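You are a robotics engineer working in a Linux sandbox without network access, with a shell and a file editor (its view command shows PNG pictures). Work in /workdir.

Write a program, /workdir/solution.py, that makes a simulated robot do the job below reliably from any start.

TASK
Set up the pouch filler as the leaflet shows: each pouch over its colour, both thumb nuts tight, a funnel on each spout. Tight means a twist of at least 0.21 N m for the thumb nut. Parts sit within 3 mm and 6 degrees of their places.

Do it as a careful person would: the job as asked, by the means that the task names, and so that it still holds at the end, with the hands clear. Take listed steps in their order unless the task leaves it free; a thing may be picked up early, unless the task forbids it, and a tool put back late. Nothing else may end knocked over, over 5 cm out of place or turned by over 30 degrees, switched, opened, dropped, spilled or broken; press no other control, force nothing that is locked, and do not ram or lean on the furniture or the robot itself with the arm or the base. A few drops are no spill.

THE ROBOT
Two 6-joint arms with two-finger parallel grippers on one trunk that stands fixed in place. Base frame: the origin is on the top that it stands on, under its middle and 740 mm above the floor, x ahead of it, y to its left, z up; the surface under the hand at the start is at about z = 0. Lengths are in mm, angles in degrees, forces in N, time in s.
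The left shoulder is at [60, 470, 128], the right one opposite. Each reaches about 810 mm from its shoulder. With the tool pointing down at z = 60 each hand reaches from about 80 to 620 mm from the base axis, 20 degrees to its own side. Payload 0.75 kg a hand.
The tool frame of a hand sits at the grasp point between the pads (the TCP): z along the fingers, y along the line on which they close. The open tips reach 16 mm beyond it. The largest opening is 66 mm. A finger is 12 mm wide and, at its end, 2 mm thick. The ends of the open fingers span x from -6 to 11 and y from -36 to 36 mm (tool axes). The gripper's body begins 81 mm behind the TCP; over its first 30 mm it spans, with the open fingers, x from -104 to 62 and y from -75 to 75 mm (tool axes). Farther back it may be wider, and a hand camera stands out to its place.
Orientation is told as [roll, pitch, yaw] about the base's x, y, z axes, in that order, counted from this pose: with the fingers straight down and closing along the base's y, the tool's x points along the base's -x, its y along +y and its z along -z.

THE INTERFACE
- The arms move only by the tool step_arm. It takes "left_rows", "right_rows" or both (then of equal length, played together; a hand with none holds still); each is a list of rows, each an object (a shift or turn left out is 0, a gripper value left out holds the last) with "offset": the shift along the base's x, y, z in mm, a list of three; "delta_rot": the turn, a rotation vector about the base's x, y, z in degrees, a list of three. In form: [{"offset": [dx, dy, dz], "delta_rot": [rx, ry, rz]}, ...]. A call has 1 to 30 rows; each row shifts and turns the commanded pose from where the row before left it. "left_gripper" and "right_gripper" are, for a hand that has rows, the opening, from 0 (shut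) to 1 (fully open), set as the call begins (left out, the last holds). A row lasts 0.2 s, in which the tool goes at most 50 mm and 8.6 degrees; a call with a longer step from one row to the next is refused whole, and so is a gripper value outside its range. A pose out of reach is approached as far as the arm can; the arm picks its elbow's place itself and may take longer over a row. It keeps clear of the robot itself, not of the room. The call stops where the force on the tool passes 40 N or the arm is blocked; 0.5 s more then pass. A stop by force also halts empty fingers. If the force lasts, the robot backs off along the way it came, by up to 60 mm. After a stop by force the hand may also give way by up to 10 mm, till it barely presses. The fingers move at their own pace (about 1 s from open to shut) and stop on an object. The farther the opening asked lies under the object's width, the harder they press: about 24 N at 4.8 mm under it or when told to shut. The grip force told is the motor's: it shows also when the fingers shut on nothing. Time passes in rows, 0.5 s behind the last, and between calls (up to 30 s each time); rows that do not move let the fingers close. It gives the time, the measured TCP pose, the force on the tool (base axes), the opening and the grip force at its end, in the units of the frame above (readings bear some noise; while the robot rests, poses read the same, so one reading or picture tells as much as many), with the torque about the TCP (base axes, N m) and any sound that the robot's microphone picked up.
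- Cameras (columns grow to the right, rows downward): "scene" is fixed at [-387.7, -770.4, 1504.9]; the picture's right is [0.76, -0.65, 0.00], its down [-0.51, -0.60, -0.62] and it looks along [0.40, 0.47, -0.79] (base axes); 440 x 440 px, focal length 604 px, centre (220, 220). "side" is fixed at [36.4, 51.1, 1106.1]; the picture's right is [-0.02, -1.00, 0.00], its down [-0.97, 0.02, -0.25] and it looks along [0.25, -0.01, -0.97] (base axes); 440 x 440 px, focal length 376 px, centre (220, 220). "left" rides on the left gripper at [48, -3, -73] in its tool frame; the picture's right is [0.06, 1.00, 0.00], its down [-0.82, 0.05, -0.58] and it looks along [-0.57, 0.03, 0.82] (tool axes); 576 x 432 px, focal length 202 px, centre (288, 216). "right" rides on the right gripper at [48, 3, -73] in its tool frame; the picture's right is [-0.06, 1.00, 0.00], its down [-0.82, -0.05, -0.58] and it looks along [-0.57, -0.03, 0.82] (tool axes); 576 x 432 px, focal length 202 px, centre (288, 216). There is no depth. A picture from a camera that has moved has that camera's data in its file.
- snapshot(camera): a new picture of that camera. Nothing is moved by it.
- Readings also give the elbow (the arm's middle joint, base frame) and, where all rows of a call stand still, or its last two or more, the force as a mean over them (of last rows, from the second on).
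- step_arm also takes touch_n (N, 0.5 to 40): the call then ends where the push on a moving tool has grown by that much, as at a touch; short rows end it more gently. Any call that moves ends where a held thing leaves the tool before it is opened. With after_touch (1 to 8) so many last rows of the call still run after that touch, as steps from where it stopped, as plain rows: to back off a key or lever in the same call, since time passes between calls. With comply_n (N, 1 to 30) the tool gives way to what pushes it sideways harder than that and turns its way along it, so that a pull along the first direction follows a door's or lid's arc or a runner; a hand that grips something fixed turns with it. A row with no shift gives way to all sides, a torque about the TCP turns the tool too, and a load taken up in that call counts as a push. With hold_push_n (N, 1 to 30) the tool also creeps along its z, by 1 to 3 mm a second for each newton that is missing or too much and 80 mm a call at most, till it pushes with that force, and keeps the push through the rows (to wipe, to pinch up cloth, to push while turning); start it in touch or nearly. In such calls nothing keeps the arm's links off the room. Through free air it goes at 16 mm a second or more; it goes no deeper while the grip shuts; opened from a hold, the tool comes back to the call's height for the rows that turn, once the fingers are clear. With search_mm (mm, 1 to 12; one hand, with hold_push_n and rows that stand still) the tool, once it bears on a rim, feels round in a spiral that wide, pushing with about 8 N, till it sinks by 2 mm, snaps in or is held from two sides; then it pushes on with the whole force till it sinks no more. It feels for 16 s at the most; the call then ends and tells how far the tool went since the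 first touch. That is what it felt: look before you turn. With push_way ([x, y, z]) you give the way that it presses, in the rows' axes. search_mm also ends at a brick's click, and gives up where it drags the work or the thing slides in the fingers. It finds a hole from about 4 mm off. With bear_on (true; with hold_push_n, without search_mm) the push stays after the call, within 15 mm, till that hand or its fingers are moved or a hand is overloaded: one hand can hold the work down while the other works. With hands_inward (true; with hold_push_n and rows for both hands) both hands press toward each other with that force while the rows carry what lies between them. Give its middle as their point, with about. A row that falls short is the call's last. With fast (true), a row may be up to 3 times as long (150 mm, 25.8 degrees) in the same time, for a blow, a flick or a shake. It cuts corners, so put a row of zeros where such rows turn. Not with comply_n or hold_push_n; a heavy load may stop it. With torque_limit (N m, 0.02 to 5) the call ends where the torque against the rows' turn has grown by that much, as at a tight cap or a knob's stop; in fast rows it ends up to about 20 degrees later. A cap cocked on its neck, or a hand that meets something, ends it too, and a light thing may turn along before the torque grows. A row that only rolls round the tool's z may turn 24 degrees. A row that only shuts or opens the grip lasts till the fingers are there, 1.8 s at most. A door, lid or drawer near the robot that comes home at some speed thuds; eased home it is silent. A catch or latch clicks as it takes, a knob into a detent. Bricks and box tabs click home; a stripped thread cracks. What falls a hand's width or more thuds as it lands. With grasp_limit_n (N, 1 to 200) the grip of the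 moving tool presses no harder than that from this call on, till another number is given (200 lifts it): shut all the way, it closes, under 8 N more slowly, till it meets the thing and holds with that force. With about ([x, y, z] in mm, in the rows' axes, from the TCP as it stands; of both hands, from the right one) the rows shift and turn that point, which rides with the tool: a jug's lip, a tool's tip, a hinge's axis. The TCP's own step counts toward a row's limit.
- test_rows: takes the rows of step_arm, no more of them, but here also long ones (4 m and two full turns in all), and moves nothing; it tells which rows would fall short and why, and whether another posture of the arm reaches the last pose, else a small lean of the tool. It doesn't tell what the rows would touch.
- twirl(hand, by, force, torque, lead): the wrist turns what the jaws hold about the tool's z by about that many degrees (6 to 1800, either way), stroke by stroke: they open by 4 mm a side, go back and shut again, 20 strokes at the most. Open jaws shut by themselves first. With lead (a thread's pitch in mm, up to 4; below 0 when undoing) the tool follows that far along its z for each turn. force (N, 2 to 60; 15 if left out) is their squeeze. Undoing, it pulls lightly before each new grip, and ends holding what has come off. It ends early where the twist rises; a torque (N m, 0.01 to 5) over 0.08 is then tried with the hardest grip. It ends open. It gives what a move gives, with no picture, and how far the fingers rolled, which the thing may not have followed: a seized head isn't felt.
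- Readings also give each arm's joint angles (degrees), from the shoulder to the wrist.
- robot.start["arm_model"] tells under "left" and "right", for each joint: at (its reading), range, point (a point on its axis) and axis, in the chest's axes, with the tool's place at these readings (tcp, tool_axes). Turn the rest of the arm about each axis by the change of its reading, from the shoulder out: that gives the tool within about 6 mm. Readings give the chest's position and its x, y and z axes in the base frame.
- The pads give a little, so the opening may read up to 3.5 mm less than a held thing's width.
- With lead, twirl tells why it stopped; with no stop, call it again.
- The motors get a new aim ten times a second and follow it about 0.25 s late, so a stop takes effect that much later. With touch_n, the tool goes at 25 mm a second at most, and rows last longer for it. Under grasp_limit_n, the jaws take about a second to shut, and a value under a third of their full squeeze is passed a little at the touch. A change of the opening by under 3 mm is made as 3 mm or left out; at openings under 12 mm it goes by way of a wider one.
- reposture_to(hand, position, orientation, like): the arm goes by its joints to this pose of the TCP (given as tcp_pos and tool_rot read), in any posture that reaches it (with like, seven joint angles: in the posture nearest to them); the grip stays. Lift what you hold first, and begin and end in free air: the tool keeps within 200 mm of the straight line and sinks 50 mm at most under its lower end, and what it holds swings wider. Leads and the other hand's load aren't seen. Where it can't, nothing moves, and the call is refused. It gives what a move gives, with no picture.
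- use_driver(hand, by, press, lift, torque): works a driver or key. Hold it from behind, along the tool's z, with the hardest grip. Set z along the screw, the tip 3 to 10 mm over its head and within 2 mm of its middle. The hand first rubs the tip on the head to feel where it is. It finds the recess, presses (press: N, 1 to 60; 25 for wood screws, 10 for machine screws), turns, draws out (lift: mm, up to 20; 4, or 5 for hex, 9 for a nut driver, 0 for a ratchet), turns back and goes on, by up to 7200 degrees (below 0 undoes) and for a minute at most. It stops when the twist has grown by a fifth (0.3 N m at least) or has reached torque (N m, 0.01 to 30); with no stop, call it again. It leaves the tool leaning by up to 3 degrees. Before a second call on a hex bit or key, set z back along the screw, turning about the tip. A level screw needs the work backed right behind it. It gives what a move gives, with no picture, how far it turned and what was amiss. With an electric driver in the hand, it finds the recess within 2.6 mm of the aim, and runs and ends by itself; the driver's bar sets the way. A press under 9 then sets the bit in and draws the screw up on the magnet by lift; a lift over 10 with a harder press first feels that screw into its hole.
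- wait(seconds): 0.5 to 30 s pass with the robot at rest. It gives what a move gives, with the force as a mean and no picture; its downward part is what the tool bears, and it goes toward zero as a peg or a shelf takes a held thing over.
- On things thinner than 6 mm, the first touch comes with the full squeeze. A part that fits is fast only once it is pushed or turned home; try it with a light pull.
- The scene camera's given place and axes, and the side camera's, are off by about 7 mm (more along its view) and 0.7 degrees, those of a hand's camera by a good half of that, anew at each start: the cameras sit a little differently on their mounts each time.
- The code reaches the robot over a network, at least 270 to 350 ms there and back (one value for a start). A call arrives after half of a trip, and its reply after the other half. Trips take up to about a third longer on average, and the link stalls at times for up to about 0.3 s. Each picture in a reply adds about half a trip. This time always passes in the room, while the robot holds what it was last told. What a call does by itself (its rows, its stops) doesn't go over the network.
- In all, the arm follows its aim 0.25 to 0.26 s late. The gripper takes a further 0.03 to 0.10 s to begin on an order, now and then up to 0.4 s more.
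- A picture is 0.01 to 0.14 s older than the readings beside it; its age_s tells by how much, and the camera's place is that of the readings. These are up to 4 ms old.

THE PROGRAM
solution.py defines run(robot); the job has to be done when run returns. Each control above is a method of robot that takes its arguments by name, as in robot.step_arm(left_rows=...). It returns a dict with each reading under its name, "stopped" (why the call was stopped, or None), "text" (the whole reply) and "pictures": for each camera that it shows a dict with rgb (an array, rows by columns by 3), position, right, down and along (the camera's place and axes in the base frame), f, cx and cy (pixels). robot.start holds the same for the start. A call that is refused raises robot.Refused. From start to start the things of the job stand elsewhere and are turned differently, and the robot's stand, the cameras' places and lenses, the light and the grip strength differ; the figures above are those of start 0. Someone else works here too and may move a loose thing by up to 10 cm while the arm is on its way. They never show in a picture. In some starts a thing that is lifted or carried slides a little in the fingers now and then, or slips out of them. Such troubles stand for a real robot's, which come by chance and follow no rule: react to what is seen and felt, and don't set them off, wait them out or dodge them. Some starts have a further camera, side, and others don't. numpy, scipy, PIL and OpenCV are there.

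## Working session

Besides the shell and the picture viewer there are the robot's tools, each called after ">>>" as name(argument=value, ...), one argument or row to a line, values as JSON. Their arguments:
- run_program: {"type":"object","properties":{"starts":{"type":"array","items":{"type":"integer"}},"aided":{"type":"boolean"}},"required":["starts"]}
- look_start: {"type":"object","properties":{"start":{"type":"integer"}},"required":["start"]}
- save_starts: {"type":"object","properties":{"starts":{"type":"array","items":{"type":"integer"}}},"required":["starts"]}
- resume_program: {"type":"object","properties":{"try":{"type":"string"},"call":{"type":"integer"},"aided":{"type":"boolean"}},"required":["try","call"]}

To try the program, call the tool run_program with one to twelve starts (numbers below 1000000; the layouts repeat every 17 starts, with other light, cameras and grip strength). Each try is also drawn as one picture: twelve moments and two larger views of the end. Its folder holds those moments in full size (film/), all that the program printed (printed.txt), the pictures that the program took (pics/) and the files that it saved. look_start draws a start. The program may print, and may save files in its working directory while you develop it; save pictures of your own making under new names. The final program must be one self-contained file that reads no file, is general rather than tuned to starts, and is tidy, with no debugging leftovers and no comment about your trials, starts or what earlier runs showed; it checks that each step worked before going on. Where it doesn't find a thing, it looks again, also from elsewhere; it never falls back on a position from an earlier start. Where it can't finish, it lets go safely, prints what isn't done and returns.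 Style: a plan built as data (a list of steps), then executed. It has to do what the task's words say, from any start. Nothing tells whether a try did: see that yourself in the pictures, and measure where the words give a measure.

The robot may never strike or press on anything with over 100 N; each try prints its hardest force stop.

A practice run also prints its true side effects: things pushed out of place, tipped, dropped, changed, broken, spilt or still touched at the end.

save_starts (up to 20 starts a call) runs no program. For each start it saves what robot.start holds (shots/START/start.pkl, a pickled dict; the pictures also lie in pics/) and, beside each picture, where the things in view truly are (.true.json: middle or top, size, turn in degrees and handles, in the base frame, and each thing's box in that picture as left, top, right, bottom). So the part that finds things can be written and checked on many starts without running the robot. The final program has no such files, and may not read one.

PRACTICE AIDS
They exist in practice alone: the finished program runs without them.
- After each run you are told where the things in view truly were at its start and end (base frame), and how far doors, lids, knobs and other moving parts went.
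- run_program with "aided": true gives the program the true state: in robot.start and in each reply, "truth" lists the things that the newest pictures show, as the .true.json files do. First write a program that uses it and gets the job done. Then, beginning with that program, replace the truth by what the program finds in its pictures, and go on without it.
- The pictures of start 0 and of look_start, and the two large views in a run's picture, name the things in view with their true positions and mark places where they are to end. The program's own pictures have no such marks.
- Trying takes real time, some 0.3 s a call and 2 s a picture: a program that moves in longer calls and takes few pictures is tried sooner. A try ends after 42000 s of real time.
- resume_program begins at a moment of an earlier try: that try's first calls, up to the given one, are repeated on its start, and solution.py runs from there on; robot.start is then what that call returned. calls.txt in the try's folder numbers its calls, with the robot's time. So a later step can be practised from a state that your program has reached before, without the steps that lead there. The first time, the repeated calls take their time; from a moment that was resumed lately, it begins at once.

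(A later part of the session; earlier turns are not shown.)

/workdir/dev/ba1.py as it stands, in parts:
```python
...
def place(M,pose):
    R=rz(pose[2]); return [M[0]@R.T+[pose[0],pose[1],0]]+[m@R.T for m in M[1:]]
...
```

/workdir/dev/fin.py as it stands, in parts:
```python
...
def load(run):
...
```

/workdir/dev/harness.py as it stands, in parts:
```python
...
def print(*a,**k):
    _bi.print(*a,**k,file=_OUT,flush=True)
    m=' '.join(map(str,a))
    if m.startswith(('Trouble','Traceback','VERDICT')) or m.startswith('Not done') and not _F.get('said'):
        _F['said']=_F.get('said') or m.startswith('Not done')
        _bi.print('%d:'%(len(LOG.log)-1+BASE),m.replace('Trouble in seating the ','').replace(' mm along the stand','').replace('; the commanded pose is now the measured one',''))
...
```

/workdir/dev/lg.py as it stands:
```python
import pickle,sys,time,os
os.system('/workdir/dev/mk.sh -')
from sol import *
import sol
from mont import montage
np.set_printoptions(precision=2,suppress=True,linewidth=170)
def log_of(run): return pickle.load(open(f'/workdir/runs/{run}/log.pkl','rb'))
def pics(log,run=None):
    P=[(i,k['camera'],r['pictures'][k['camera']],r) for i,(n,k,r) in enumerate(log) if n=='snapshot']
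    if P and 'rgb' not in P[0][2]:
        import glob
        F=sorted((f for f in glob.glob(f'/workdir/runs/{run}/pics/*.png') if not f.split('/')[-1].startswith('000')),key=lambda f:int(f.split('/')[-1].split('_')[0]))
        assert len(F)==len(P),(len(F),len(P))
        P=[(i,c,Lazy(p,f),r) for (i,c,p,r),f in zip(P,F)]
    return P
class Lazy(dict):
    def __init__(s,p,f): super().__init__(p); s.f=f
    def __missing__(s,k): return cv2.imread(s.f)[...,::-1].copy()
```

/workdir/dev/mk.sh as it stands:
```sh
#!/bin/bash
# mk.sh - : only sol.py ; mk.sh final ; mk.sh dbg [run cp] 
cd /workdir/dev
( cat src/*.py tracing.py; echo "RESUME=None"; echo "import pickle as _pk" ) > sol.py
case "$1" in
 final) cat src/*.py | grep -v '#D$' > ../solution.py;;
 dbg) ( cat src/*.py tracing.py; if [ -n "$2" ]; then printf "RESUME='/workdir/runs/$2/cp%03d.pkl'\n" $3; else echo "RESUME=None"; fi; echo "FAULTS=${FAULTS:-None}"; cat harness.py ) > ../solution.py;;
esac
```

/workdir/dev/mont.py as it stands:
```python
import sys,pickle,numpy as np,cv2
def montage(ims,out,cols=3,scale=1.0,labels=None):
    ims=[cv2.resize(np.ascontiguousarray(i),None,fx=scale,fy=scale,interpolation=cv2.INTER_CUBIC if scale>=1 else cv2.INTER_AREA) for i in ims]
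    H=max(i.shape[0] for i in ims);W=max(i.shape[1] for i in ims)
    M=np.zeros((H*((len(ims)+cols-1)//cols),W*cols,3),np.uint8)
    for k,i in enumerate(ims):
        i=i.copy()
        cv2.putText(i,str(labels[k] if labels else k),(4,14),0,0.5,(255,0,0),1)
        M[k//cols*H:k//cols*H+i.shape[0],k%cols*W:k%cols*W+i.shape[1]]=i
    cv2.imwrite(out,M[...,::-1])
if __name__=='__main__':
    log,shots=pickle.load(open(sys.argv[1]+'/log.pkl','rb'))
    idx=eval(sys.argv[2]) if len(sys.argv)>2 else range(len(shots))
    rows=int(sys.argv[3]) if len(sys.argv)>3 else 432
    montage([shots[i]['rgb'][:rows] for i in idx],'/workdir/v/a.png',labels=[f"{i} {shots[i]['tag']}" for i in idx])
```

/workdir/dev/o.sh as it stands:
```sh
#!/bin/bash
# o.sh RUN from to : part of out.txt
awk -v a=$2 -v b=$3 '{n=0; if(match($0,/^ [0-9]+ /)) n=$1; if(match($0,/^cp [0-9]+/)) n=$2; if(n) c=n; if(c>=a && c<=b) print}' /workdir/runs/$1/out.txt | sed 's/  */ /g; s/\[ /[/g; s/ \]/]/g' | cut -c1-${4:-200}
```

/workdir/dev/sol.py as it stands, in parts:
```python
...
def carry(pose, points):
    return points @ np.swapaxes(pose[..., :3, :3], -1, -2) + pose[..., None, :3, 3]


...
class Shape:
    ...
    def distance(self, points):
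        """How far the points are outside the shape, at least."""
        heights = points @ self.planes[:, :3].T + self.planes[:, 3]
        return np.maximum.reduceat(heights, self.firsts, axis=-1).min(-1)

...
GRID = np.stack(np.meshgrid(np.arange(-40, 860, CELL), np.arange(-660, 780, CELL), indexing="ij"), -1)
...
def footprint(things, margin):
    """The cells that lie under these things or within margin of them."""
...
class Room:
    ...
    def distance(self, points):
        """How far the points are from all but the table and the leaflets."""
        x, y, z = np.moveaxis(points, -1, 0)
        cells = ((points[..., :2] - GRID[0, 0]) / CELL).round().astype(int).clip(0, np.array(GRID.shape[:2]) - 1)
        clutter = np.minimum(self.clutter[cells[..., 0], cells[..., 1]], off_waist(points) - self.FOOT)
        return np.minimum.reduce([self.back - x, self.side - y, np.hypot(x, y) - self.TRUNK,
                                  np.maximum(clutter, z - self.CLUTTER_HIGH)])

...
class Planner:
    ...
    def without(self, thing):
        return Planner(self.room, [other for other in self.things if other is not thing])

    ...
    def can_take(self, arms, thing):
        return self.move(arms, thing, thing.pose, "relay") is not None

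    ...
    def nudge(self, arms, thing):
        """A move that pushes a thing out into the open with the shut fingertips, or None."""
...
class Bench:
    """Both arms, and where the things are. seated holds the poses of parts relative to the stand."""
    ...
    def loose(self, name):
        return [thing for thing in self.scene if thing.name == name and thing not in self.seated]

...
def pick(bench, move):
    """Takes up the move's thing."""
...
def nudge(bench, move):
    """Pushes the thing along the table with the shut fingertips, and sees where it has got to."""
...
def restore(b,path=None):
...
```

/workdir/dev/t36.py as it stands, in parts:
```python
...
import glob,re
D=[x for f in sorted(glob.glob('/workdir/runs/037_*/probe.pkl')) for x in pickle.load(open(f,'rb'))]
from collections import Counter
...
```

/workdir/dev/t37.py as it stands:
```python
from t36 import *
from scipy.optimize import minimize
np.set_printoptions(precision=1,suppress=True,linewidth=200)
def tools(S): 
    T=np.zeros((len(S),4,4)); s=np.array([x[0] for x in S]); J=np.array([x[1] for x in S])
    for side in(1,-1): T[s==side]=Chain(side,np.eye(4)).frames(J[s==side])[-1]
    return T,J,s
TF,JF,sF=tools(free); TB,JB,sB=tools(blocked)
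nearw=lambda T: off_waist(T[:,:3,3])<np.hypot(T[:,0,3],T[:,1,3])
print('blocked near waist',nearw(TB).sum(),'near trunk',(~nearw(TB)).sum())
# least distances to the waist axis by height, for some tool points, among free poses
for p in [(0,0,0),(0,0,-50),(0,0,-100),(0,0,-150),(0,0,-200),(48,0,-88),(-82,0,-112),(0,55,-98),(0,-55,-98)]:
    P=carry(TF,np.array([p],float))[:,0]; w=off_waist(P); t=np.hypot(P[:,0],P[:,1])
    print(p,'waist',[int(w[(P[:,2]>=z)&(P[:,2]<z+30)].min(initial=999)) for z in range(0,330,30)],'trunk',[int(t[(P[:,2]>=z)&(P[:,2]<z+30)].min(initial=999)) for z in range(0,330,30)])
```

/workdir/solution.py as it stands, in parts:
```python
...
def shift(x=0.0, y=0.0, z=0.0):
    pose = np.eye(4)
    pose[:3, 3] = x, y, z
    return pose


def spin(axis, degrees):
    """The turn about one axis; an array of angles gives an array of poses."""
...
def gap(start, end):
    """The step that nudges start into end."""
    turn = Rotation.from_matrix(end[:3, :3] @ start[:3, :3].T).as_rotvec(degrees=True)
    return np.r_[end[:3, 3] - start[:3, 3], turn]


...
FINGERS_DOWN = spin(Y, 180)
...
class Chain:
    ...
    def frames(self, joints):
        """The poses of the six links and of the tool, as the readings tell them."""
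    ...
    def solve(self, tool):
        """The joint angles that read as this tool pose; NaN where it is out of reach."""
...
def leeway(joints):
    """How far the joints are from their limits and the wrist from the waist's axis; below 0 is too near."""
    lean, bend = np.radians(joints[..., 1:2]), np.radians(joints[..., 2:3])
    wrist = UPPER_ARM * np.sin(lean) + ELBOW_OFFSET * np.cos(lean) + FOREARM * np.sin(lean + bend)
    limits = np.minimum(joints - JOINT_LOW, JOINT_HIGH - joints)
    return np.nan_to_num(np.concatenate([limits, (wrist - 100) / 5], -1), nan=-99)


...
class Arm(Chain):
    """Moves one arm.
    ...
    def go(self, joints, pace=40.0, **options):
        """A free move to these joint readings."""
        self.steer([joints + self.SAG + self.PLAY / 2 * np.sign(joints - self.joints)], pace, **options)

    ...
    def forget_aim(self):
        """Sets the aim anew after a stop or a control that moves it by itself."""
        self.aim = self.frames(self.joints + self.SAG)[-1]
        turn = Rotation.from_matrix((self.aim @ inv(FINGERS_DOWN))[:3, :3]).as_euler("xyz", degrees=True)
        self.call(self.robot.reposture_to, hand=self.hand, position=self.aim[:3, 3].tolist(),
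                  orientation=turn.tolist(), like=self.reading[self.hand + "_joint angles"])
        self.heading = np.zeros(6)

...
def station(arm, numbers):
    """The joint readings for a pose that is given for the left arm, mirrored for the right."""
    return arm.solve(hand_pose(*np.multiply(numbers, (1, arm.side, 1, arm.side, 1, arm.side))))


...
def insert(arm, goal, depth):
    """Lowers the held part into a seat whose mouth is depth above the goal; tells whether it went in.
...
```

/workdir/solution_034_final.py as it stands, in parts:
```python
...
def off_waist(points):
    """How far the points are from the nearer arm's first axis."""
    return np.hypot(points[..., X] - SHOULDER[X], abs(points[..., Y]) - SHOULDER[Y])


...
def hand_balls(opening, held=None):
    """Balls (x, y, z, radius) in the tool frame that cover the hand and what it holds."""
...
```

```bash
cd /workdir/dev; python3 - <<'EOF'
from lg import *
L=log_of('039_start241')
for i in list(range(384,397))+list(range(472,501)):
    n,k,r=L[i]
    if n=='snapshot': print(i,'snap',k['camera']); continue
    h='left' if 'left_rows' in k or k.get('hand')=='left' else 'right'
    rows=k.get(h+'_rows',[])
    print(i,n[:4],h[0],len(rows),np.sum([x['offset'] for x in rows],0).round() if rows else '',r[h+'_tcp_pos'],np.round(r[h+'_joint angles']),r[h+'_force'],r['stopped'],{a:str(b)[:150] for a,b in r.items() if a not in('text','truth','pictures','time','stopped') and not a.startswith(('left_','right_','chest'))})
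print(L[490][2]['text'][:1500])
EOF
```

```text
384 step r 6 [ -4.  -1. -28.] [-69.3, -320.5, 56.5] [157.   3.   0. 134. -26.  79. -24.] [-0.6, -0.4, 0.9] None {'right hand out of reach, approached as far as the arm can': "row 4 (row 4: the arm would meet the robot's body; short by 4.0 mm and 0.0 degrees)", "right joints allow a turn about the tool's z of": '[0.0, -40.0]'}
385 step r 2 [-1.  0. -5.] [-69.1, -320.5, 56.4] [157.   3.   0. 134. -26.  79. -24.] [0.4, -0.1, 1.1] None {'right hand out of reach, approached as far as the arm can': "row 1 (row 1: the arm would meet the robot's body; short by 5.0 mm and 0.0 degrees)", "right joints allow a turn about the tool's z of": '[0.0, -40.0]'}
386 snap right
387 step r 5 [ -0.  -2. -19.] [-68.9, -320.6, 56.2] [157.   3.   0. 134. -26.  79. -24.] [0.6, 0.6, 0.8] None {'right hand out of reach, approached as far as the arm can': "row 1 (row 1: the arm would meet the robot's body; short by 3.0 mm and 0.0 degrees)", "right joints allow a turn about the tool's z of": '[0.0, -40.0]'}
388 step r 5 [ -0.  -1. -13.] [-68.8, -320.7, 56.1] [157.   3.   0. 134. -26.  79. -24.] [0.1, 0.7, 0.2] None {'right hand out of reach, approached as far as the arm can': "row 2 (row 2: the arm would meet the robot's body; short by 5.0 mm and 0.0 degrees)", "right joints allow a turn about the tool's z of": '[0.0, -40.0]'}
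389 snap right
390 step r 6 [  2.  -5. -27.] [-68.7, -320.8, 56.0] [157.   3.   0. 134. -26.  79. -24.] [-0.5, -0.4, 0.9] None {'right hand out of reach, approached as far as the arm can': "row 2 (row 2: the arm would meet the robot's body; short by 7.0 mm and 0.0 degrees)", "right joints allow a turn about the tool's z of": '[0.0, -40.0]'}
391 step r 7 [  6.  -5. -33.] [-68.6, -320.9, 55.9] [157.   3.   0. 134. -26.  79. -24.] [0.1, 0.4, 1.0] None {'right hand out of reach, approached as far as the arm can': "row 2 (row 2: the arm would meet the robot's body; short by 7.0 mm and 0.0 degrees)", "right joints allow a turn about the tool's z of": '[0.0, -40.0]'}
392 step r 6 [  6.  -5. -22.] [-68.5, -320.9, 55.8] [157.   3.   0. 134. -26.  79. -24.] [-1.1, 0.3, 0.7] None {'right hand out of reach, approached as far as the arm can': "row 2 (row 2: the arm would meet the robot's body; short by 6.0 mm and 0.0 degrees)", "right joints allow a turn about the tool's z of": '[0.0, -40.0]'}
393 step r 6 [  7.  -7. -21.] [-68.4, -321.0, 55.7] [157.   3.   0. 134. -26.  79. -24.] [0.1, 0.3, 0.6] None {'right hand out of reach, approached as far as the arm can': "row 2 (row 2: the arm would meet the robot's body; short by 6.0 mm and 0.0 degrees)", "right joints allow a turn about the tool's z of": '[0.0, -40.0]'}
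394 step r 6 [  8.  -8. -20.] [-68.4, -321.0, 55.7] [157.   3.   0. 134. -26.  79. -24.] [-0.3, -1.0, 1.7] None {'right hand out of reach, approached as far as the arm can': "row 2 (row 2: the arm would meet the robot's body; short by 6.0 mm and 0.0 degrees)", "right joints allow a turn about the tool's z of": '[0.0, -40.0]'}
395 step r 6 [ 10.  -9. -19.] [-68.3, -321.0, 55.6] [157.   3.   0. 134. -26.  79. -24.] [0.6, 0.7, 1.4] None {'right hand out of reach, approached as far as the arm can': "row 2 (row 2: the arm would meet the robot's body; short by 6.0 mm and 0.0 degrees)", "right joints allow a turn about the tool's z of": '[0.0, -40.0]'}
396 step r 24 [-41.  44. 190.] [-111.2, -277.1, 237.1] [156.  -4.   0. 105. -35. 110. -43.] [-0.3, 0.0, -2.8] None {"right joints allow a turn about the tool's z of": '[210.0, -130.0]'}
472 snap right
473 step r 22 [-373.   66.   80.] [-104.6, -10.2, 323.9] [ 122.   19.    0.   52.  -32.   95. -104.] [0.4, -12.0, -4.9] None {'right hand out of reach, approached as far as the arm can': "row 1 (row 1: the arm would meet the robot's body; short by 7.0 mm and 3.0 degrees)", "right joints allow a turn about the tool's z of": '[0.0, 0.0]'}
474 step r 9 [ 124. -124.  139.] [-104.3, -10.2, 324.2] [ 122.   19.    0.   52.  -32.   95. -104.] [1.8, -14.0, -4.2] None {'right hand out of reach, approached as far as the arm can': "row 1 (row 1: the arm would meet the robot's body; short by 12.0 mm and 2.0 degrees)", "right joints allow a turn about the tool's z of": '[0.0, 0.0]'}
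475 step r 12 [ 229.  -15. -220.] [-104.2, -10.2, 324.3] [ 122.   19.    0.   52.  -32.   95. -104.] [0.7, -13.4, -4.9] None {'right hand out of reach, approached as far as the arm can': "row 1 (row 1: the arm would meet the robot's body; short by 13.0 mm and 2.0 degrees)", "right joints allow a turn about the tool's z of": '[0.0, 0.0]'}
476 snap right
477 step r 17 [-319.   61.   61.] [-100.6, -8.8, 326.8] [ 122.   19.    0.   51.  -32.   96. -105.] [1.0, -7.7, -0.9] None {'right hand out of reach, approached as far as the arm can': "row 1 (row 1: the arm would meet the robot's body; short by 8.0 mm and 3.0 degrees)", "right joints allow a turn about the tool's z of": '[0.0, 0.0]'}
478 step r 24 [ 370. -138.  -26.] [-100.4, -8.7, 326.9] [ 122.   19.    0.   51.  -32.   95. -105.] [0.8, -6.4, -0.4] None {'right hand out of reach, approached as far as the arm can': "row 1 (row 1: the arm would meet the robot's body; short by 10.0 mm and 3.0 degrees)", "right joints allow a turn about the tool's z of": '[0.0, 0.0]'}
479 step r 8 [112. -63. -14.] [-100.2, -8.6, 327.0] [ 122.   19.    0.   51.  -32.   95. -105.] [0.8, -7.5, 0.4] None {'right hand out of reach, approached as far as the arm can': "row 1 (row 1: the arm would meet the robot's body; short by 8.0 mm and 2.0 degrees)", "right joints allow a turn about the tool's z of": '[0.0, 0.0]'}
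480 snap right
481 step r 23 [-533.  193.   59.] [-99.5, -8.0, 327.3] [ 122.   19.    0.   51.  -32.   95. -105.] [0.8, -6.9, -0.9] None {'right hand out of reach, approached as far as the arm can': "row 1 (row 1: the arm would meet the robot's body; short by 12.0 mm and 3.0 degrees)", "right joints allow a turn about the tool's z of": '[0.0, 0.0]'}
482 step r 9 [ 174.  -55. -110.] [-99.5, -8.0, 327.3] [ 122.   19.    0.   51.  -32.   95. -105.] [0.9, -6.7, -0.2] None {'right hand out of reach, approached as far as the arm can': "row 1 (row 1: the arm would meet the robot's body; short by 13.0 mm and 2.0 degrees)", "right joints allow a turn about the tool's z of": '[0.0, 0.0]'}
483 step r 5 [ 60. -31. -28.] [-99.4, -7.9, 327.3] [ 122.   19.    0.   51.  -32.   95. -105.] [1.4, -6.9, -0.1] None {'right hand out of reach, approached as far as the arm can': "row 1 (row 1: the arm would meet the robot's body; short by 11.0 mm and 2.0 degrees)", "right joints allow a turn about the tool's z of": '[0.0, 0.0]'}
484 snap right
485 step r 14 [-222.  202.  124.] [-99.1, -7.7, 327.5] [ 122.   19.    0.   51.  -32.   95. -105.] [0.8, -6.9, -0.1] None {'right hand out of reach, approached as far as the arm can': "row 1 (row 1: the arm would meet the robot's body; short by 9.0 mm and 2.0 degrees)", "right joints allow a turn about the tool's z of": '[0.0, 0.0]'}
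486 step r 7 [  93. -101.   45.] [-98.9, -7.5, 327.2] [ 122.   19.    0.   51.  -33.   95. -105.] [-1.8, -3.1, 4.9] None {'right hand out of reach, approached as far as the arm can': "row 1 (row 1: the arm would meet the robot's body; short by 11.0 mm and 1.0 degrees)", "right joints allow a turn about the tool's z of": '[0.0, 0.0]'}
487 step r 16 [ 163. -221. -176.] [-98.8, -7.5, 327.2] [ 122.   19.    0.   51.  -33.   95. -106.] [-0.9, -4.5, 3.8] None {'right hand out of reach, approached as far as the arm can': "row 1 (row 1: the arm would meet the robot's body; short by 15.0 mm and 2.0 degrees)", "right joints allow a turn about the tool's z of": '[0.0, 0.0]'}
488 snap right
489 step r 17 [-230.  308.  131.] [-98.7, -7.5, 327.1] [ 122.   19.    0.   51.  -33.   95. -106.] [-1.0, -3.1, 3.8] None {'right hand out of reach, approached as far as the arm can': "row 1 (row 1: the arm would meet the robot's body; short by 8.0 mm and 3.0 degrees)", "right joints allow a turn about the tool's z of": '[0.0, 0.0]'}
490 step r 15 [ 109. -226. -104.] [-98.6, -7.6, 327.1] [ 122.   19.    0.   51.  -33.   95. -106.] [-1.4, -4.2, 3.6] None {'right hand out of reach, approached as far as the arm can': "row 1 (row 1: the arm would meet the robot's body; short by 6.0 mm and 2.0 degrees)", "right joints allow a turn about the tool's z of": '[0.0, 0.0]'}
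491 snap right
492 step r 15 [-122.  239.  112.] [-98.5, -7.6, 327.1] [ 122.   19.    0.   51.  -33.   95. -106.] [-2.7, -2.8, 4.0] None {'right hand out of reach, approached as far as the arm can': "row 1 (row 1: the arm would meet the robot's body; short by 10.0 mm and 2.0 degrees)", "right joints allow a turn about the tool's z of": '[0.0, 0.0]'}
493 step r 8 [ 71. -99.   6.] [-98.4, -7.6, 327.1] [ 122.   19.    0.   51.  -33.   95. -106.] [-1.5, -2.3, 3.8] None {'right hand out of reach, approached as far as the arm can': "row 1 (row 1: the arm would meet the robot's body; short by 8.0 mm and 2.0 degrees)", "right joints allow a turn about the tool's z of": '[0.0, 0.0]'}
494 step r 25 [ 104. -176. -113.] [-98.4, -7.4, 327.1] [ 122.   19.    0.   52.  -33.   95. -106.] [-1.1, -1.4, 4.3] None {'right hand out of reach, approached as far as the arm can': "row 1 (row 1: the arm would meet the robot's body; short by 4.0 mm and 3.0 degrees)", "right joints allow a turn about the tool's z of": '[0.0, 0.0]'}
495 snap right
496 step r 29 [-198.  273.   92.] [-95.5, -6.8, 326.7] [ 121.   19.    0.   52.  -33.   95. -106.] [-0.2, -1.4, 0.2] None {'right hand out of reach, approached as far as the arm can': "row 1 (row 1: the arm would meet the robot's body; short by 5.0 mm and 3.0 degrees)", "right joints allow a turn about the tool's z of": '[0.0, 0.0]'}
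497 step r 25 [ -43. -188. -136.] [-94.9, -6.7, 325.9] [ 121.   19.    0.   52.  -32.   95. -106.] [0.0, -0.6, 0.0] None {'right hand out of reach, approached as far as the arm can': "row 2 (row 2: the arm would meet the robot's body; short by 9.0 mm and 7.0 degrees)", "right joints allow a turn about the tool's z of": '[0.0, 0.0]'}
498 step r 30 [ 394. -373.  -13.] [-94.9, -6.7, 325.9] [ 121.   19.    0.   52.  -32.   95. -106.] [0.8, -0.9, 0.2] None {'right hand out of reach, approached as far as the arm can': "row 1 (row 1: the arm would meet the robot's body; short by 14.0 mm and 3.0 degrees)", "right joints allow a turn about the tool's z of": '[0.0, 0.0]'}
499 step r 27 [-242.  183.    7.] [-149.8, -38.6, 326.9] [129.  40.   0.  15. -40. 123. -94.] [1.7, -2.5, -0.4] None {'right hand out of reach, approached as far as the arm can': 'row 4 (row 4: joint 5 at its end (1 is at the shoulder); short by 19.0 mm and 6.0 degrees)', "right joints allow a turn about the tool's z of": '[130.0, -80.0]'}
500 snap right
time: 1181.6
left_tcp_pos: [327.4, 401.4, 303.3]
left_tool_rot: [-0.3, -1.0, 0.3]
left_force: [-0.2, -1.0, -0.4]
left_wrist_torque: [0.01, 0.03, 0.01]
left_gripper_width: 65.5
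left_finger_force: 0.1
left_joint angles: [14.3, -14.8, 0.0, 91.4, 0.1, 102.5, 14.6]
left_elbow: [40.8, 474.9, 433.1]
right_tcp_pos: [-98.6, -7.6, 327.1]
right_tool_rot: [-7.9, 33.9, -142.5]
right_force: [-1.4, -4.2, 3.6]
right_wrist_torque: [0.55, 0.02, -0.13]
right_gripper_width: 65.5
right_finger_force: 0.1
right_joint angles: [121.6, 19.3, 0.0, 51.3, -32.6, 95.2, -105.6]
right_elbow: [-21.0, -338.2, 392.2]
right hand out of reach, approached as far as the arm can: row 1 (row 1: the arm would meet the robot's body; short by 6.0 mm and 2.0 degrees)
right joints allow a turn about the tool's z of: [0.0, 0.0]
chest position: [0.1, -0.0, 127.9]
chest axes: [[1.0, 0.0, 0.0], [0.0, 1.0, 0.0], [0.0, 0.0, 1.0]]
```

View /workdir/runs/039_start241/film.png

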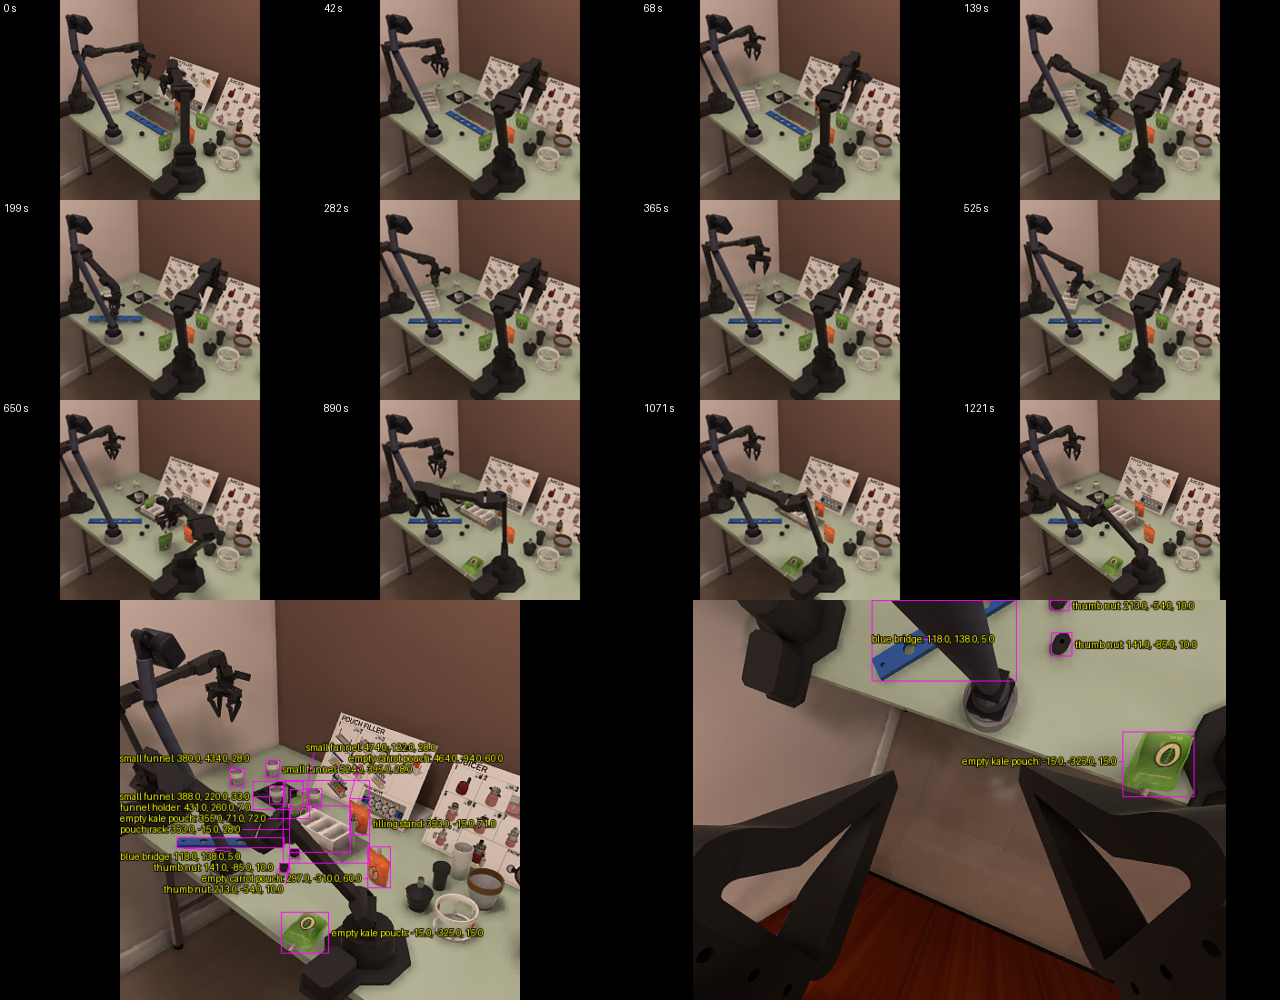

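```bash
cd /workdir/dev; cat > t43.py <<'EOF'
import pickle,glob,re,numpy as np
from collections import Counter
K=Counter()
for f in sorted(glob.glob('/workdir/runs/0[23]*/log.pkl')):
    L=pickle.load(open(f,'rb')); out=[]
    for i,(n,k,r) in enumerate(L):
        if isinstance(r,dict):
            for a,b in r.items():
                if not a.startswith(('left_','right_','chest')) and a not in('text','truth','pictures','time','stopped'): K[n,re.sub('left|right','H',a)]+=1
                if 'out of reach' in a:
                    h=a.split()[0]; out.append('%d %s %s'%(i,np.round(r[h+'_tcp_pos']).astype(int),re.sub(r'.*\(row \d+: ','',b).replace(' (1 is at the shoulder)','').replace("the arm would meet the robot's",'')))
    if out: print(f.split('/')[-2],len(out),out[:2])
print(K)
EOF
python3 t43.py | cut -c1-260
```

```text
039_start241 68 ['384 [ -69 -320   56]  body; short by 4.0 mm and 0.0 degrees)', '385 [ -69 -320   56]  body; short by 5.0 mm and 0.0 degrees)']
Counter({('step_arm', "H joints allow a turn about the tool's z of"): 89492, ('snapshot', 'taken'): 26443, ('step_arm', 'stops so far'): 2375, ('step_arm', 'the H tool went since the first touch'): 209, ('step_arm', 'stopped in row 8 (H hand)'): 151, ('start',
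```

View /workdir/runs/039_start247/film.png

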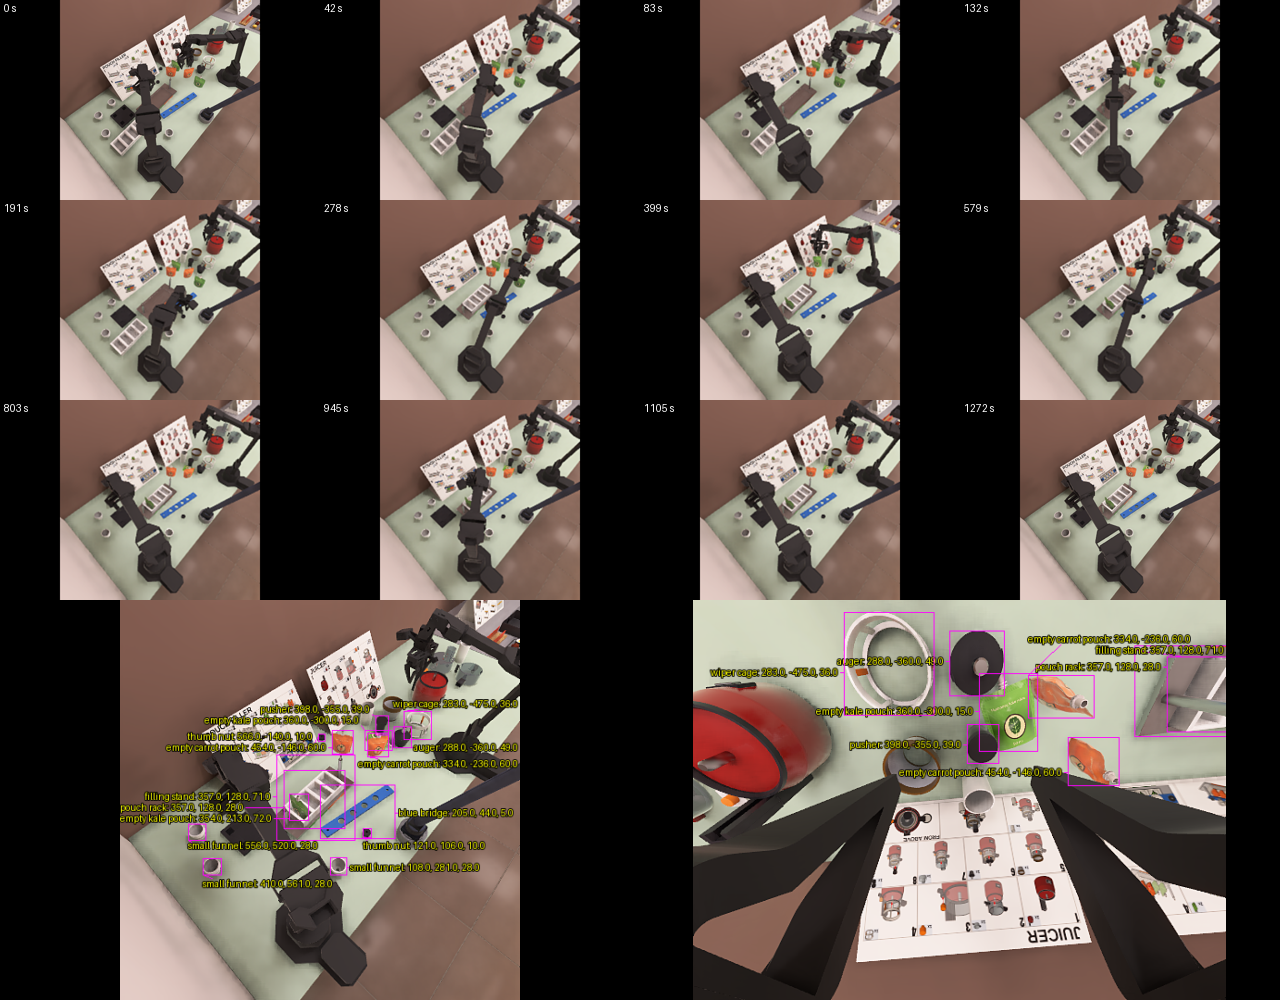

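```bash
cd /workdir/dev; ls ../runs/039_start247/cp*; ./o.sh 039_start247 180 330 400 | grep -v "^ [0-9]* " | cut -c1-300; cat > t44.py <<'EOF'
from t41 import *
run='039_start247'
class R: start=log_of(run)[0][2]
b,plan=restore(Bench(R),'/workdir/runs/%s/cp%s.pkl'%(run,sys.argv[1]))
k=b.loose('kale')[0]; print(k.pose.round(2),k.middle)
im=np.zeros(GRID.shape[:2]+(3,),np.uint8); im[b.room.bare]=(60,90,60); im[b.room.clutter<0]=(200,60,60); im[footprint([t for t in b.scene if t is not k],0)]=(90,90,200); im[footprint([k],0)]+=np.uint8((0,150,0))
cv2.imwrite('/workdir/v/m.png',cv2.resize(im[::-1,::-1,::-1],None,fx=3,fy=3,interpolation=0))
p=b.planner
for c in b.loose('carrot'): p=p.without(c)
print('gap to clutter',b.room.distance(carry(k.pose,k.shape.skin)).min())
for _ in range(3):
    m=p.nudge(b.arms,k); print(p.can_take(b.arms,k), m and (m.cost,m.pick[:3,3],m.place[:3,3]))
EOF
python3 t44.py 260
```

```text
../runs/039_start247/cp053.pkl
../runs/039_start247/cp087.pkl
../runs/039_start247/cp122.pkl
../runs/039_start247/cp164.pkl
../runs/039_start247/cp260.pkl
../runs/039_start247/cp314.pkl
../runs/039_start247/cp369.pkl
../runs/039_start247/cp424.pkl
../runs/039_start247/cp479.pkl
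../runs/039_start247/cp534.pkl
../runs/039_start247/cp589.pkl
Trouble in seating the kale at +28 mm along the stand: INJECTED drop of kale at [451. -225. 63.]
 survey funnel [103. 282. 28.] 0.58/197
scene bri[203 46] sta[354 132] hol[441 400] car[454 -141] car[336 -232] nut[118 107] nut[567 -133] fun[569 396] fun[401 566] fun[546 526] fun[103 282] kal[363 -295]T98 gauge [-3.1 4.3]
cp 260 Trouble in seating the kale at +28 mm along the stand: no way to take the kale was found
 survey funnel [102. 282. 27.] 0.58/205
scene bri[203 46] sta[354 132] hol[440 400] car[454 -141] car[336 -232] nut[118 107] nut[567 -133] fun[569 396] fun[401 566] fun[546 527] fun[102 282] kal[363 -296]T98 gauge [-3. 4.3]
cp 314 Trouble in seating the kale at +28 mm along the stand: no way to take the kale was found
scene bri[203 46] sta[354 132] hol[440 400] car[454 -141] car[336 -232] nut[118 106] nut[567 -133] fun[569 396] fun[401 566] fun[546 527] fun[102 282] kal[363 -295]T98 gauge [-3.4 4.3]
[[   0.3    -0.15   -0.94  418.43]
 [  -0.95   -0.02   -0.3  -277.57]
 [   0.03    0.99   -0.15   25.64]
 [   0.      0.      0.      1.  ]] [ 362.84 -295.48   16.96]
gap to clutter -20.799999237060547
False None
False None
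False None
```

View /workdir/v/m.png

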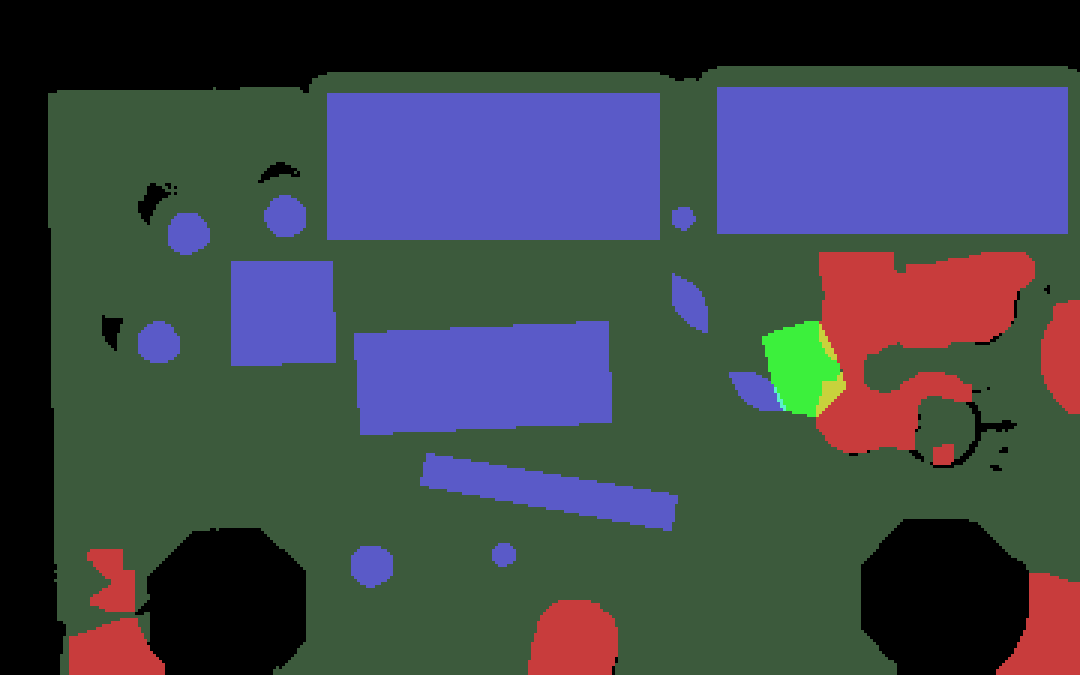

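```bash
cd /workdir/dev; cat > probe_tail.py <<'EOF'

import pickle
def run(robot):
    seed = int(abs(robot.start["left_tcp_pos"][1] * 1000))
    rng = np.random.default_rng(seed)
    arm = Arm(robot, "right" if seed % 2 else "left")
    arm.forget_aim()
    arm.go(station(arm, (110, 220, 230, 0, 0, 0)), opening=38)
    out = []
    def test(poses):
        part = [arm.aim, *poses]
        steps = [gap(a, b).tolist() for a, b in zip(part, part[1:])]
        try:
            return robot.test_rows(**{arm.hand + "_rows": [{"offset": s[:3], "delta_rot": s[3:]} for s in steps]})["text"]
        except robot.Refused as e:
            return "REFUSED " + str(e)
    while len(out) < 400:
        if rng.random() < 0.5:
            p = np.array([rng.uniform(-150, 60), rng.uniform(-50, 100), rng.uniform(20, 450)])
        else:
            p = np.array([rng.uniform(-150, 20), rng.uniform(280, 430), rng.uniform(10, 160)])
        p[1] *= arm.side
        goal = shift(*p) @ spin(Z, rng.uniform(0, 360)) @ spin(Y, rng.uniform(0, 1) ** 1.2 * 70) @ spin(Z, rng.uniform(0, 360)) @ FINGERS_DOWN
        q0, q1 = arm.solve(arm.aim), arm.solve(goal)
        if leeway(q1).min() < 0:
            continue
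        joints = q0 + np.outer(np.r_[0.1, 0.2, 0.3, np.linspace(0.35, 1, 27)], q1 - q0)
        out.append((arm.hand, joints[3:], test(arm.frames(joints)[-1])))
    pickle.dump(out, open("probe.pkl", "wb"))
    print(len(out), sum("short" in o[2] for o in out))
EOF
cat src/[a-f]_*.py probe_tail.py | grep -v '#D$' > ../solution.py; python3 -c "
import sys; sys.path.insert(0,'/workdir'); import solution"
```

```text
(no output)
```

>>> run_program(
  starts=[217,218,219],
  aided=true,
)

```text
start 217: the program ran to its end; ended at 133 s after 402 calls; force stops 0; side effects: none; picture: runs/040_start217/film.png
truly, at the start (base frame, mm): filling stand middle [351.0, -16.0, 71.0], turned -92.0 degrees; pouch rack middle [193.0, 275.0, 20.0], turned 175.0 degrees; blue bridge middle [227.0, 26.0, 5.0], turned -94.0 degrees; empty kale pouch middle [476.0, -137.0, 60.0], turned 124.0 degrees; small funnel middle [410.0, 368.0, 33.0], turned -84.0 degrees; empty kale pouch middle [439.0, -308.0, 60.0], turned -7.0 degrees; small funnel middle [564.0, 441.0, 20.0], turned 132.0 degrees; empty carrot pouch middle [167.0, -246.0, 60.0], turned 40.0 degrees; small funnel middle [305.0, 393.0, 28.0], turned 19.0 degrees; empty carrot pouch middle [364.0, -228.0, 60.0], turned 2.0 degrees; small funnel middle [597.0, 265.0, 28.0], turned -77.0 degrees; thumb nut middle [502.0, 16.0, 10.0], turned -90.0 degrees; thumb nut middle [482.0, 82.0, 10.0], turned 74.0 degrees; funnel holder middle [457.0, 331.0, 7.0], turned -84.0 degrees; leaflet middle [635.0, -19.0, 133.0], turned -89.0 degrees; auger middle [288.0, -460.0, 49.0], turned -90.0 degrees
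truly, at the end (base frame, mm): filling stand middle [351.0, -16.0, 71.0], turned -92.0 degrees; pouch rack middle [193.0, 275.0, 20.0], turned 175.0 degrees; blue bridge middle [227.0, 26.0, 5.0], turned -94.0 degrees; empty kale pouch middle [476.0, -137.0, 60.0], turned 124.0 degrees; small funnel middle [410.0, 368.0, 33.0], turned -84.0 degrees; empty kale pouch middle [439.0, -308.0, 60.0], turned -7.0 degrees; small funnel middle [564.0, 441.0, 20.0], turned 132.0 degrees; empty carrot pouch middle [167.0, -246.0, 60.0], turned 40.0 degrees; small funnel middle [305.0, 393.0, 28.0], turned 19.0 degrees; empty carrot pouch middle [364.0, -228.0, 60.0], turned 2.0 degrees; small funnel middle [597.0, 265.0, 28.0], turned -77.0 degrees; thumb nut middle [502.0, 16.0, 10.0], turned -90.0 degrees; thumb nut middle [482.0, 82.0, 10.0], turned 74.0 degrees; leaflet middle [635.0, -19.0, 133.0], turned -89.0 degrees; auger middle [288.0, -460.0, 49.0], turned -90.0 degrees; funnel holder middle [457.0, 331.0, 7.0], turned -84.0 degrees
400 183

start 218: the program ran to its end; ended at 158 s after 402 calls; force stops 0; side effects: none; picture: runs/040_start218/film.png
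truly, at the start (base frame, mm): filling stand middle [347.0, 10.0, 71.0], turned -90.0 degrees; pouch rack middle [159.0, 313.0, 20.0], turned 24.0 degrees; blue bridge middle [240.0, -5.0, 5.0], turned -90.0 degrees; empty kale pouch middle [326.0, -242.0, 60.0], turned -62.0 degrees; small funnel middle [576.0, 293.0, 28.0], turned 114.0 degrees; empty kale pouch middle [481.0, -207.0, 60.0], turned -59.0 degrees; small funnel middle [494.0, 117.0, 28.0], turned 143.0 degrees; empty carrot pouch middle [176.0, -257.0, 60.0], turned 31.0 degrees; small funnel middle [491.0, -51.0, 28.0], turned -56.0 degrees; empty carrot pouch middle [110.0, -123.0, 60.0], turned 120.0 degrees; small funnel middle [439.0, 456.0, 28.0], turned -17.0 degrees; thumb nut middle [470.0, 43.0, 10.0], turned -81.0 degrees; thumb nut middle [402.0, -204.0, 10.0], turned -169.0 degrees; pusher middle [398.0, -455.0, 39.0], turned -90.0 degrees; auger middle [288.0, -460.0, 49.0], turned -90.0 degrees; leaflet middle [651.0, 8.0, 133.0], turned -89.0 degrees
truly, at the end (base frame, mm): filling stand middle [347.0, 10.0, 71.0], turned -90.0 degrees; pouch rack middle [159.0, 313.0, 20.0], turned 24.0 degrees; blue bridge middle [240.0, -5.0, 5.0], turned -90.0 degrees; empty kale pouch middle [326.0, -242.0, 60.0], turned -62.0 degrees; small funnel middle [576.0, 293.0, 28.0], turned 114.0 degrees; empty kale pouch middle [481.0, -207.0, 60.0], turned -59.0 degrees; small funnel middle [494.0, 117.0, 28.0], turned 143.0 degrees; empty carrot pouch middle [176.0, -257.0, 60.0], turned 31.0 degrees; small funnel middle [491.0, -51.0, 28.0], turned -56.0 degrees; empty carrot pouch middle [110.0, -123.0, 60.0], turned 120.0 degrees; small funnel middle [439.0, 456.0, 28.0], turned -17.0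 degrees; thumb nut middle [470.0, 43.0, 10.0], turned -81.0 degrees; thumb nut middle [402.0, -204.0, 10.0], turned -169.0 degrees; pusher middle [398.0, -455.0, 39.0], turned -90.0 degrees; auger middle [288.0, -460.0, 49.0], turned -90.0 degrees; beaker middle [488.0, -465.0, 50.0], turned -90.0 degrees
400 179

start 219: the program ran to its end; ended at 127 s after 402 calls; force stops 0; side effects: none; picture: runs/040_start219/film.png
truly, at the start (base frame, mm): filling stand middle [364.0, -11.0, 71.0], turned -88.0 degrees; pouch rack middle [285.0, 334.0, 20.0], turned -88.0 degrees; blue bridge middle [241.0, 20.0, 5.0], turned -90.0 degrees; empty kale pouch middle [108.0, -47.0, 60.0], turned -18.0 degrees; small funnel middle [158.0, 269.0, 28.0], turned 18.0 degrees; empty kale pouch middle [467.0, -352.0, 60.0], turned -130.0 degrees; small funnel middle [393.0, 418.0, 28.0], turned -99.0 degrees; empty carrot pouch middle [219.0, -314.0, 60.0], turned -98.0 degrees; small funnel middle [395.0, 188.0, 24.0], turned 33.0 degrees; empty carrot pouch middle [319.0, -267.0, 60.0], turned -162.0 degrees; small funnel middle [597.0, 280.0, 28.0], turned 128.0 degrees; thumb nut middle [490.0, -193.0, 10.0], turned 71.0 degrees; thumb nut middle [483.0, -84.0, 10.0], turned -51.0 degrees; funnel holder middle [448.0, 295.0, 7.0], turned -90.0 degrees; leaflet middle [645.0, -11.0, 133.0], turned -90.0 degrees; pusher middle [398.0, -455.0, 39.0], turned -90.0 degrees
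truly, at the end (base frame, mm): filling stand middle [364.0, -11.0, 71.0], turned -88.0 degrees; pouch rack middle [285.0, 334.0, 20.0], turned -88.0 degrees; blue bridge middle [241.0, 20.0, 5.0], turned -90.0 degrees; empty kale pouch middle [108.0, -47.0, 60.0], turned -18.0 degrees; small funnel middle [158.0, 269.0, 28.0], turned 18.0 degrees; empty kale pouch middle [467.0, -352.0, 60.0], turned -130.0 degrees; small funnel middle [393.0, 418.0, 28.0], turned -99.0 degrees; empty carrot pouch middle [219.0, -314.0, 60.0], turned -98.0 degrees; small funnel middle [395.0, 188.0, 24.0], turned 33.0 degrees; empty carrot pouch middle [319.0, -267.0, 60.0], turned -162.0 degrees; small funnel middle [597.0, 280.0, 28.0], turned 128.0 degrees; thumb nut middle [490.0, -193.0, 10.0], turned 71.0 degrees; thumb nut middle [483.0, -84.0, 10.0], turned -51.0 degrees; leaflet middle [645.0, -11.0, 133.0], turned -90.0 degrees; pusher middle [398.0, -455.0, 39.0], turned -90.0 degrees; auger middle [288.0, -460.0, 49.0], turned -90.0 degrees
400 186
```

```bash
cd /workdir/dev; cp ../solution_034_final.py ../solution.py; sed -i "s#runs/037_\*#runs/0[34][70]_*#" t36.py; cat > t45.py <<'EOF'
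from t37 import *
print(C)
hb=hand_balls(38); r=hb[:,3]
PF,PB=carry(TF,hb[:,:3]),carry(TB,hb[:,:3])
ok=lambda P,J,T:((P[...,2]-r).min(1)>1.2)&(leeway(J).min(1)>0)&(abs(T[:,2,1])<.55)
oF,oB=ok(PF,JF,TF),ok(PB,JB,TB)
for name,sel in ('waist',nearw),('trunk',lambda T:~nearw(T)):
    F,B=PF[oF&sel(TF)],PB[oB&sel(TB)]; print(name,len(F),len(B))
    def show(tag,g): print(tag,'caught %.0f%% lost %.0f%%'%(100*((g(B)-r).min(1)<1.2).mean(),100*((g(F)-r).min(1)<1.2).mean()),'worst',np.sort((g(B)-r).min(1))[::-1][[0,2,5]].round())
    if name=='waist':
        show('round',lambda P:np.maximum(off_waist(P)-115,P[...,2]-112))
        for R in 105,115,125:
          for H in 112,130,150:
            show('slab %d %d'%(R,H),lambda P:np.maximum(np.hypot((P[...,0]-60).clip(0),abs(P[...,1])-470)-R,P[...,2]-H))
    else:
        show('round',lambda P:np.hypot(P[...,0],P[...,1])-45)
        for R in 45,55,65:
            show('slab %d'%R,lambda P:np.hypot(P[...,0].clip(0),P[...,1])-R)
            for s in .2,.3,.4: show('  lean slab %d %.1f'%(R,s),lambda P:np.hypot((P[...,0]+s*(P[...,2]-80).clip(0)).clip(0),P[...,1])-R)
EOF
python3 t45.py | tail -27
```

```text
(0, -55, -98) waist [160, 131, 133, 115, 91, 72, 52, 46, 57, 80, 169] trunk [221, 89, 65, 53, 26, 24, 20, 8, 3, 2, 3]
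Counter({'every row is in reach': 1112, "the arm would meet the robot's body": 968})
waist 23202 325
round caught 83% lost 7% worst [55. 48. 43.]
slab 105 112 caught 92% lost 10% worst [16. 11.  9.]
slab 105 130 caught 95% lost 14% worst [10.  7.  6.]
slab 105 150 caught 96% lost 19% worst [10.  6.  5.]
slab 115 112 caught 98% lost 13% worst [16.  9. -0.]
slab 115 130 caught 100% lost 19% worst [ 3. -2. -4.]
slab 115 150 caught 100% lost 25% worst [-0. -4. -5.]
slab 125 112 caught 99% lost 18% worst [16.  9. -2.]
slab 125 130 caught 100% lost 24% worst [ -2.  -7. -10.]
slab 125 150 caught 100% lost 31% worst [-10. -13. -14.]
trunk 17413 434
round caught 97% lost 33% worst [213.  20.   9.]
slab 45 caught 99% lost 35% worst [185.   5.  -4.]
  lean slab 45 0.2 caught 99% lost 21% worst [185.   5.  -1.]
  lean slab 45 0.3 caught 99% lost 14% worst [185.   5.  -1.]
  lean slab 45 0.4 caught 99% lost 8% worst [185.   5.   3.]
slab 55 caught 100% lost 42% worst [175.  -5. -14.]
  lean slab 55 0.2 caught 100% lost 27% worst [175.  -5. -11.]
  lean slab 55 0.3 caught 100% lost 20% worst [175.  -5. -11.]
  lean slab 55 0.4 caught 100% lost 14% worst [175.  -5.  -7.]
slab 65 caught 100% lost 49% worst [165. -15. -24.]
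  lean slab 65 0.2 caught 100% lost 34% worst [165. -15. -21.]
  lean slab 65 0.3 caught 100% lost 26% worst [165. -15. -21.]
  lean slab 65 0.4 caught 100% lost 19% worst [165. -15. -17.]
```

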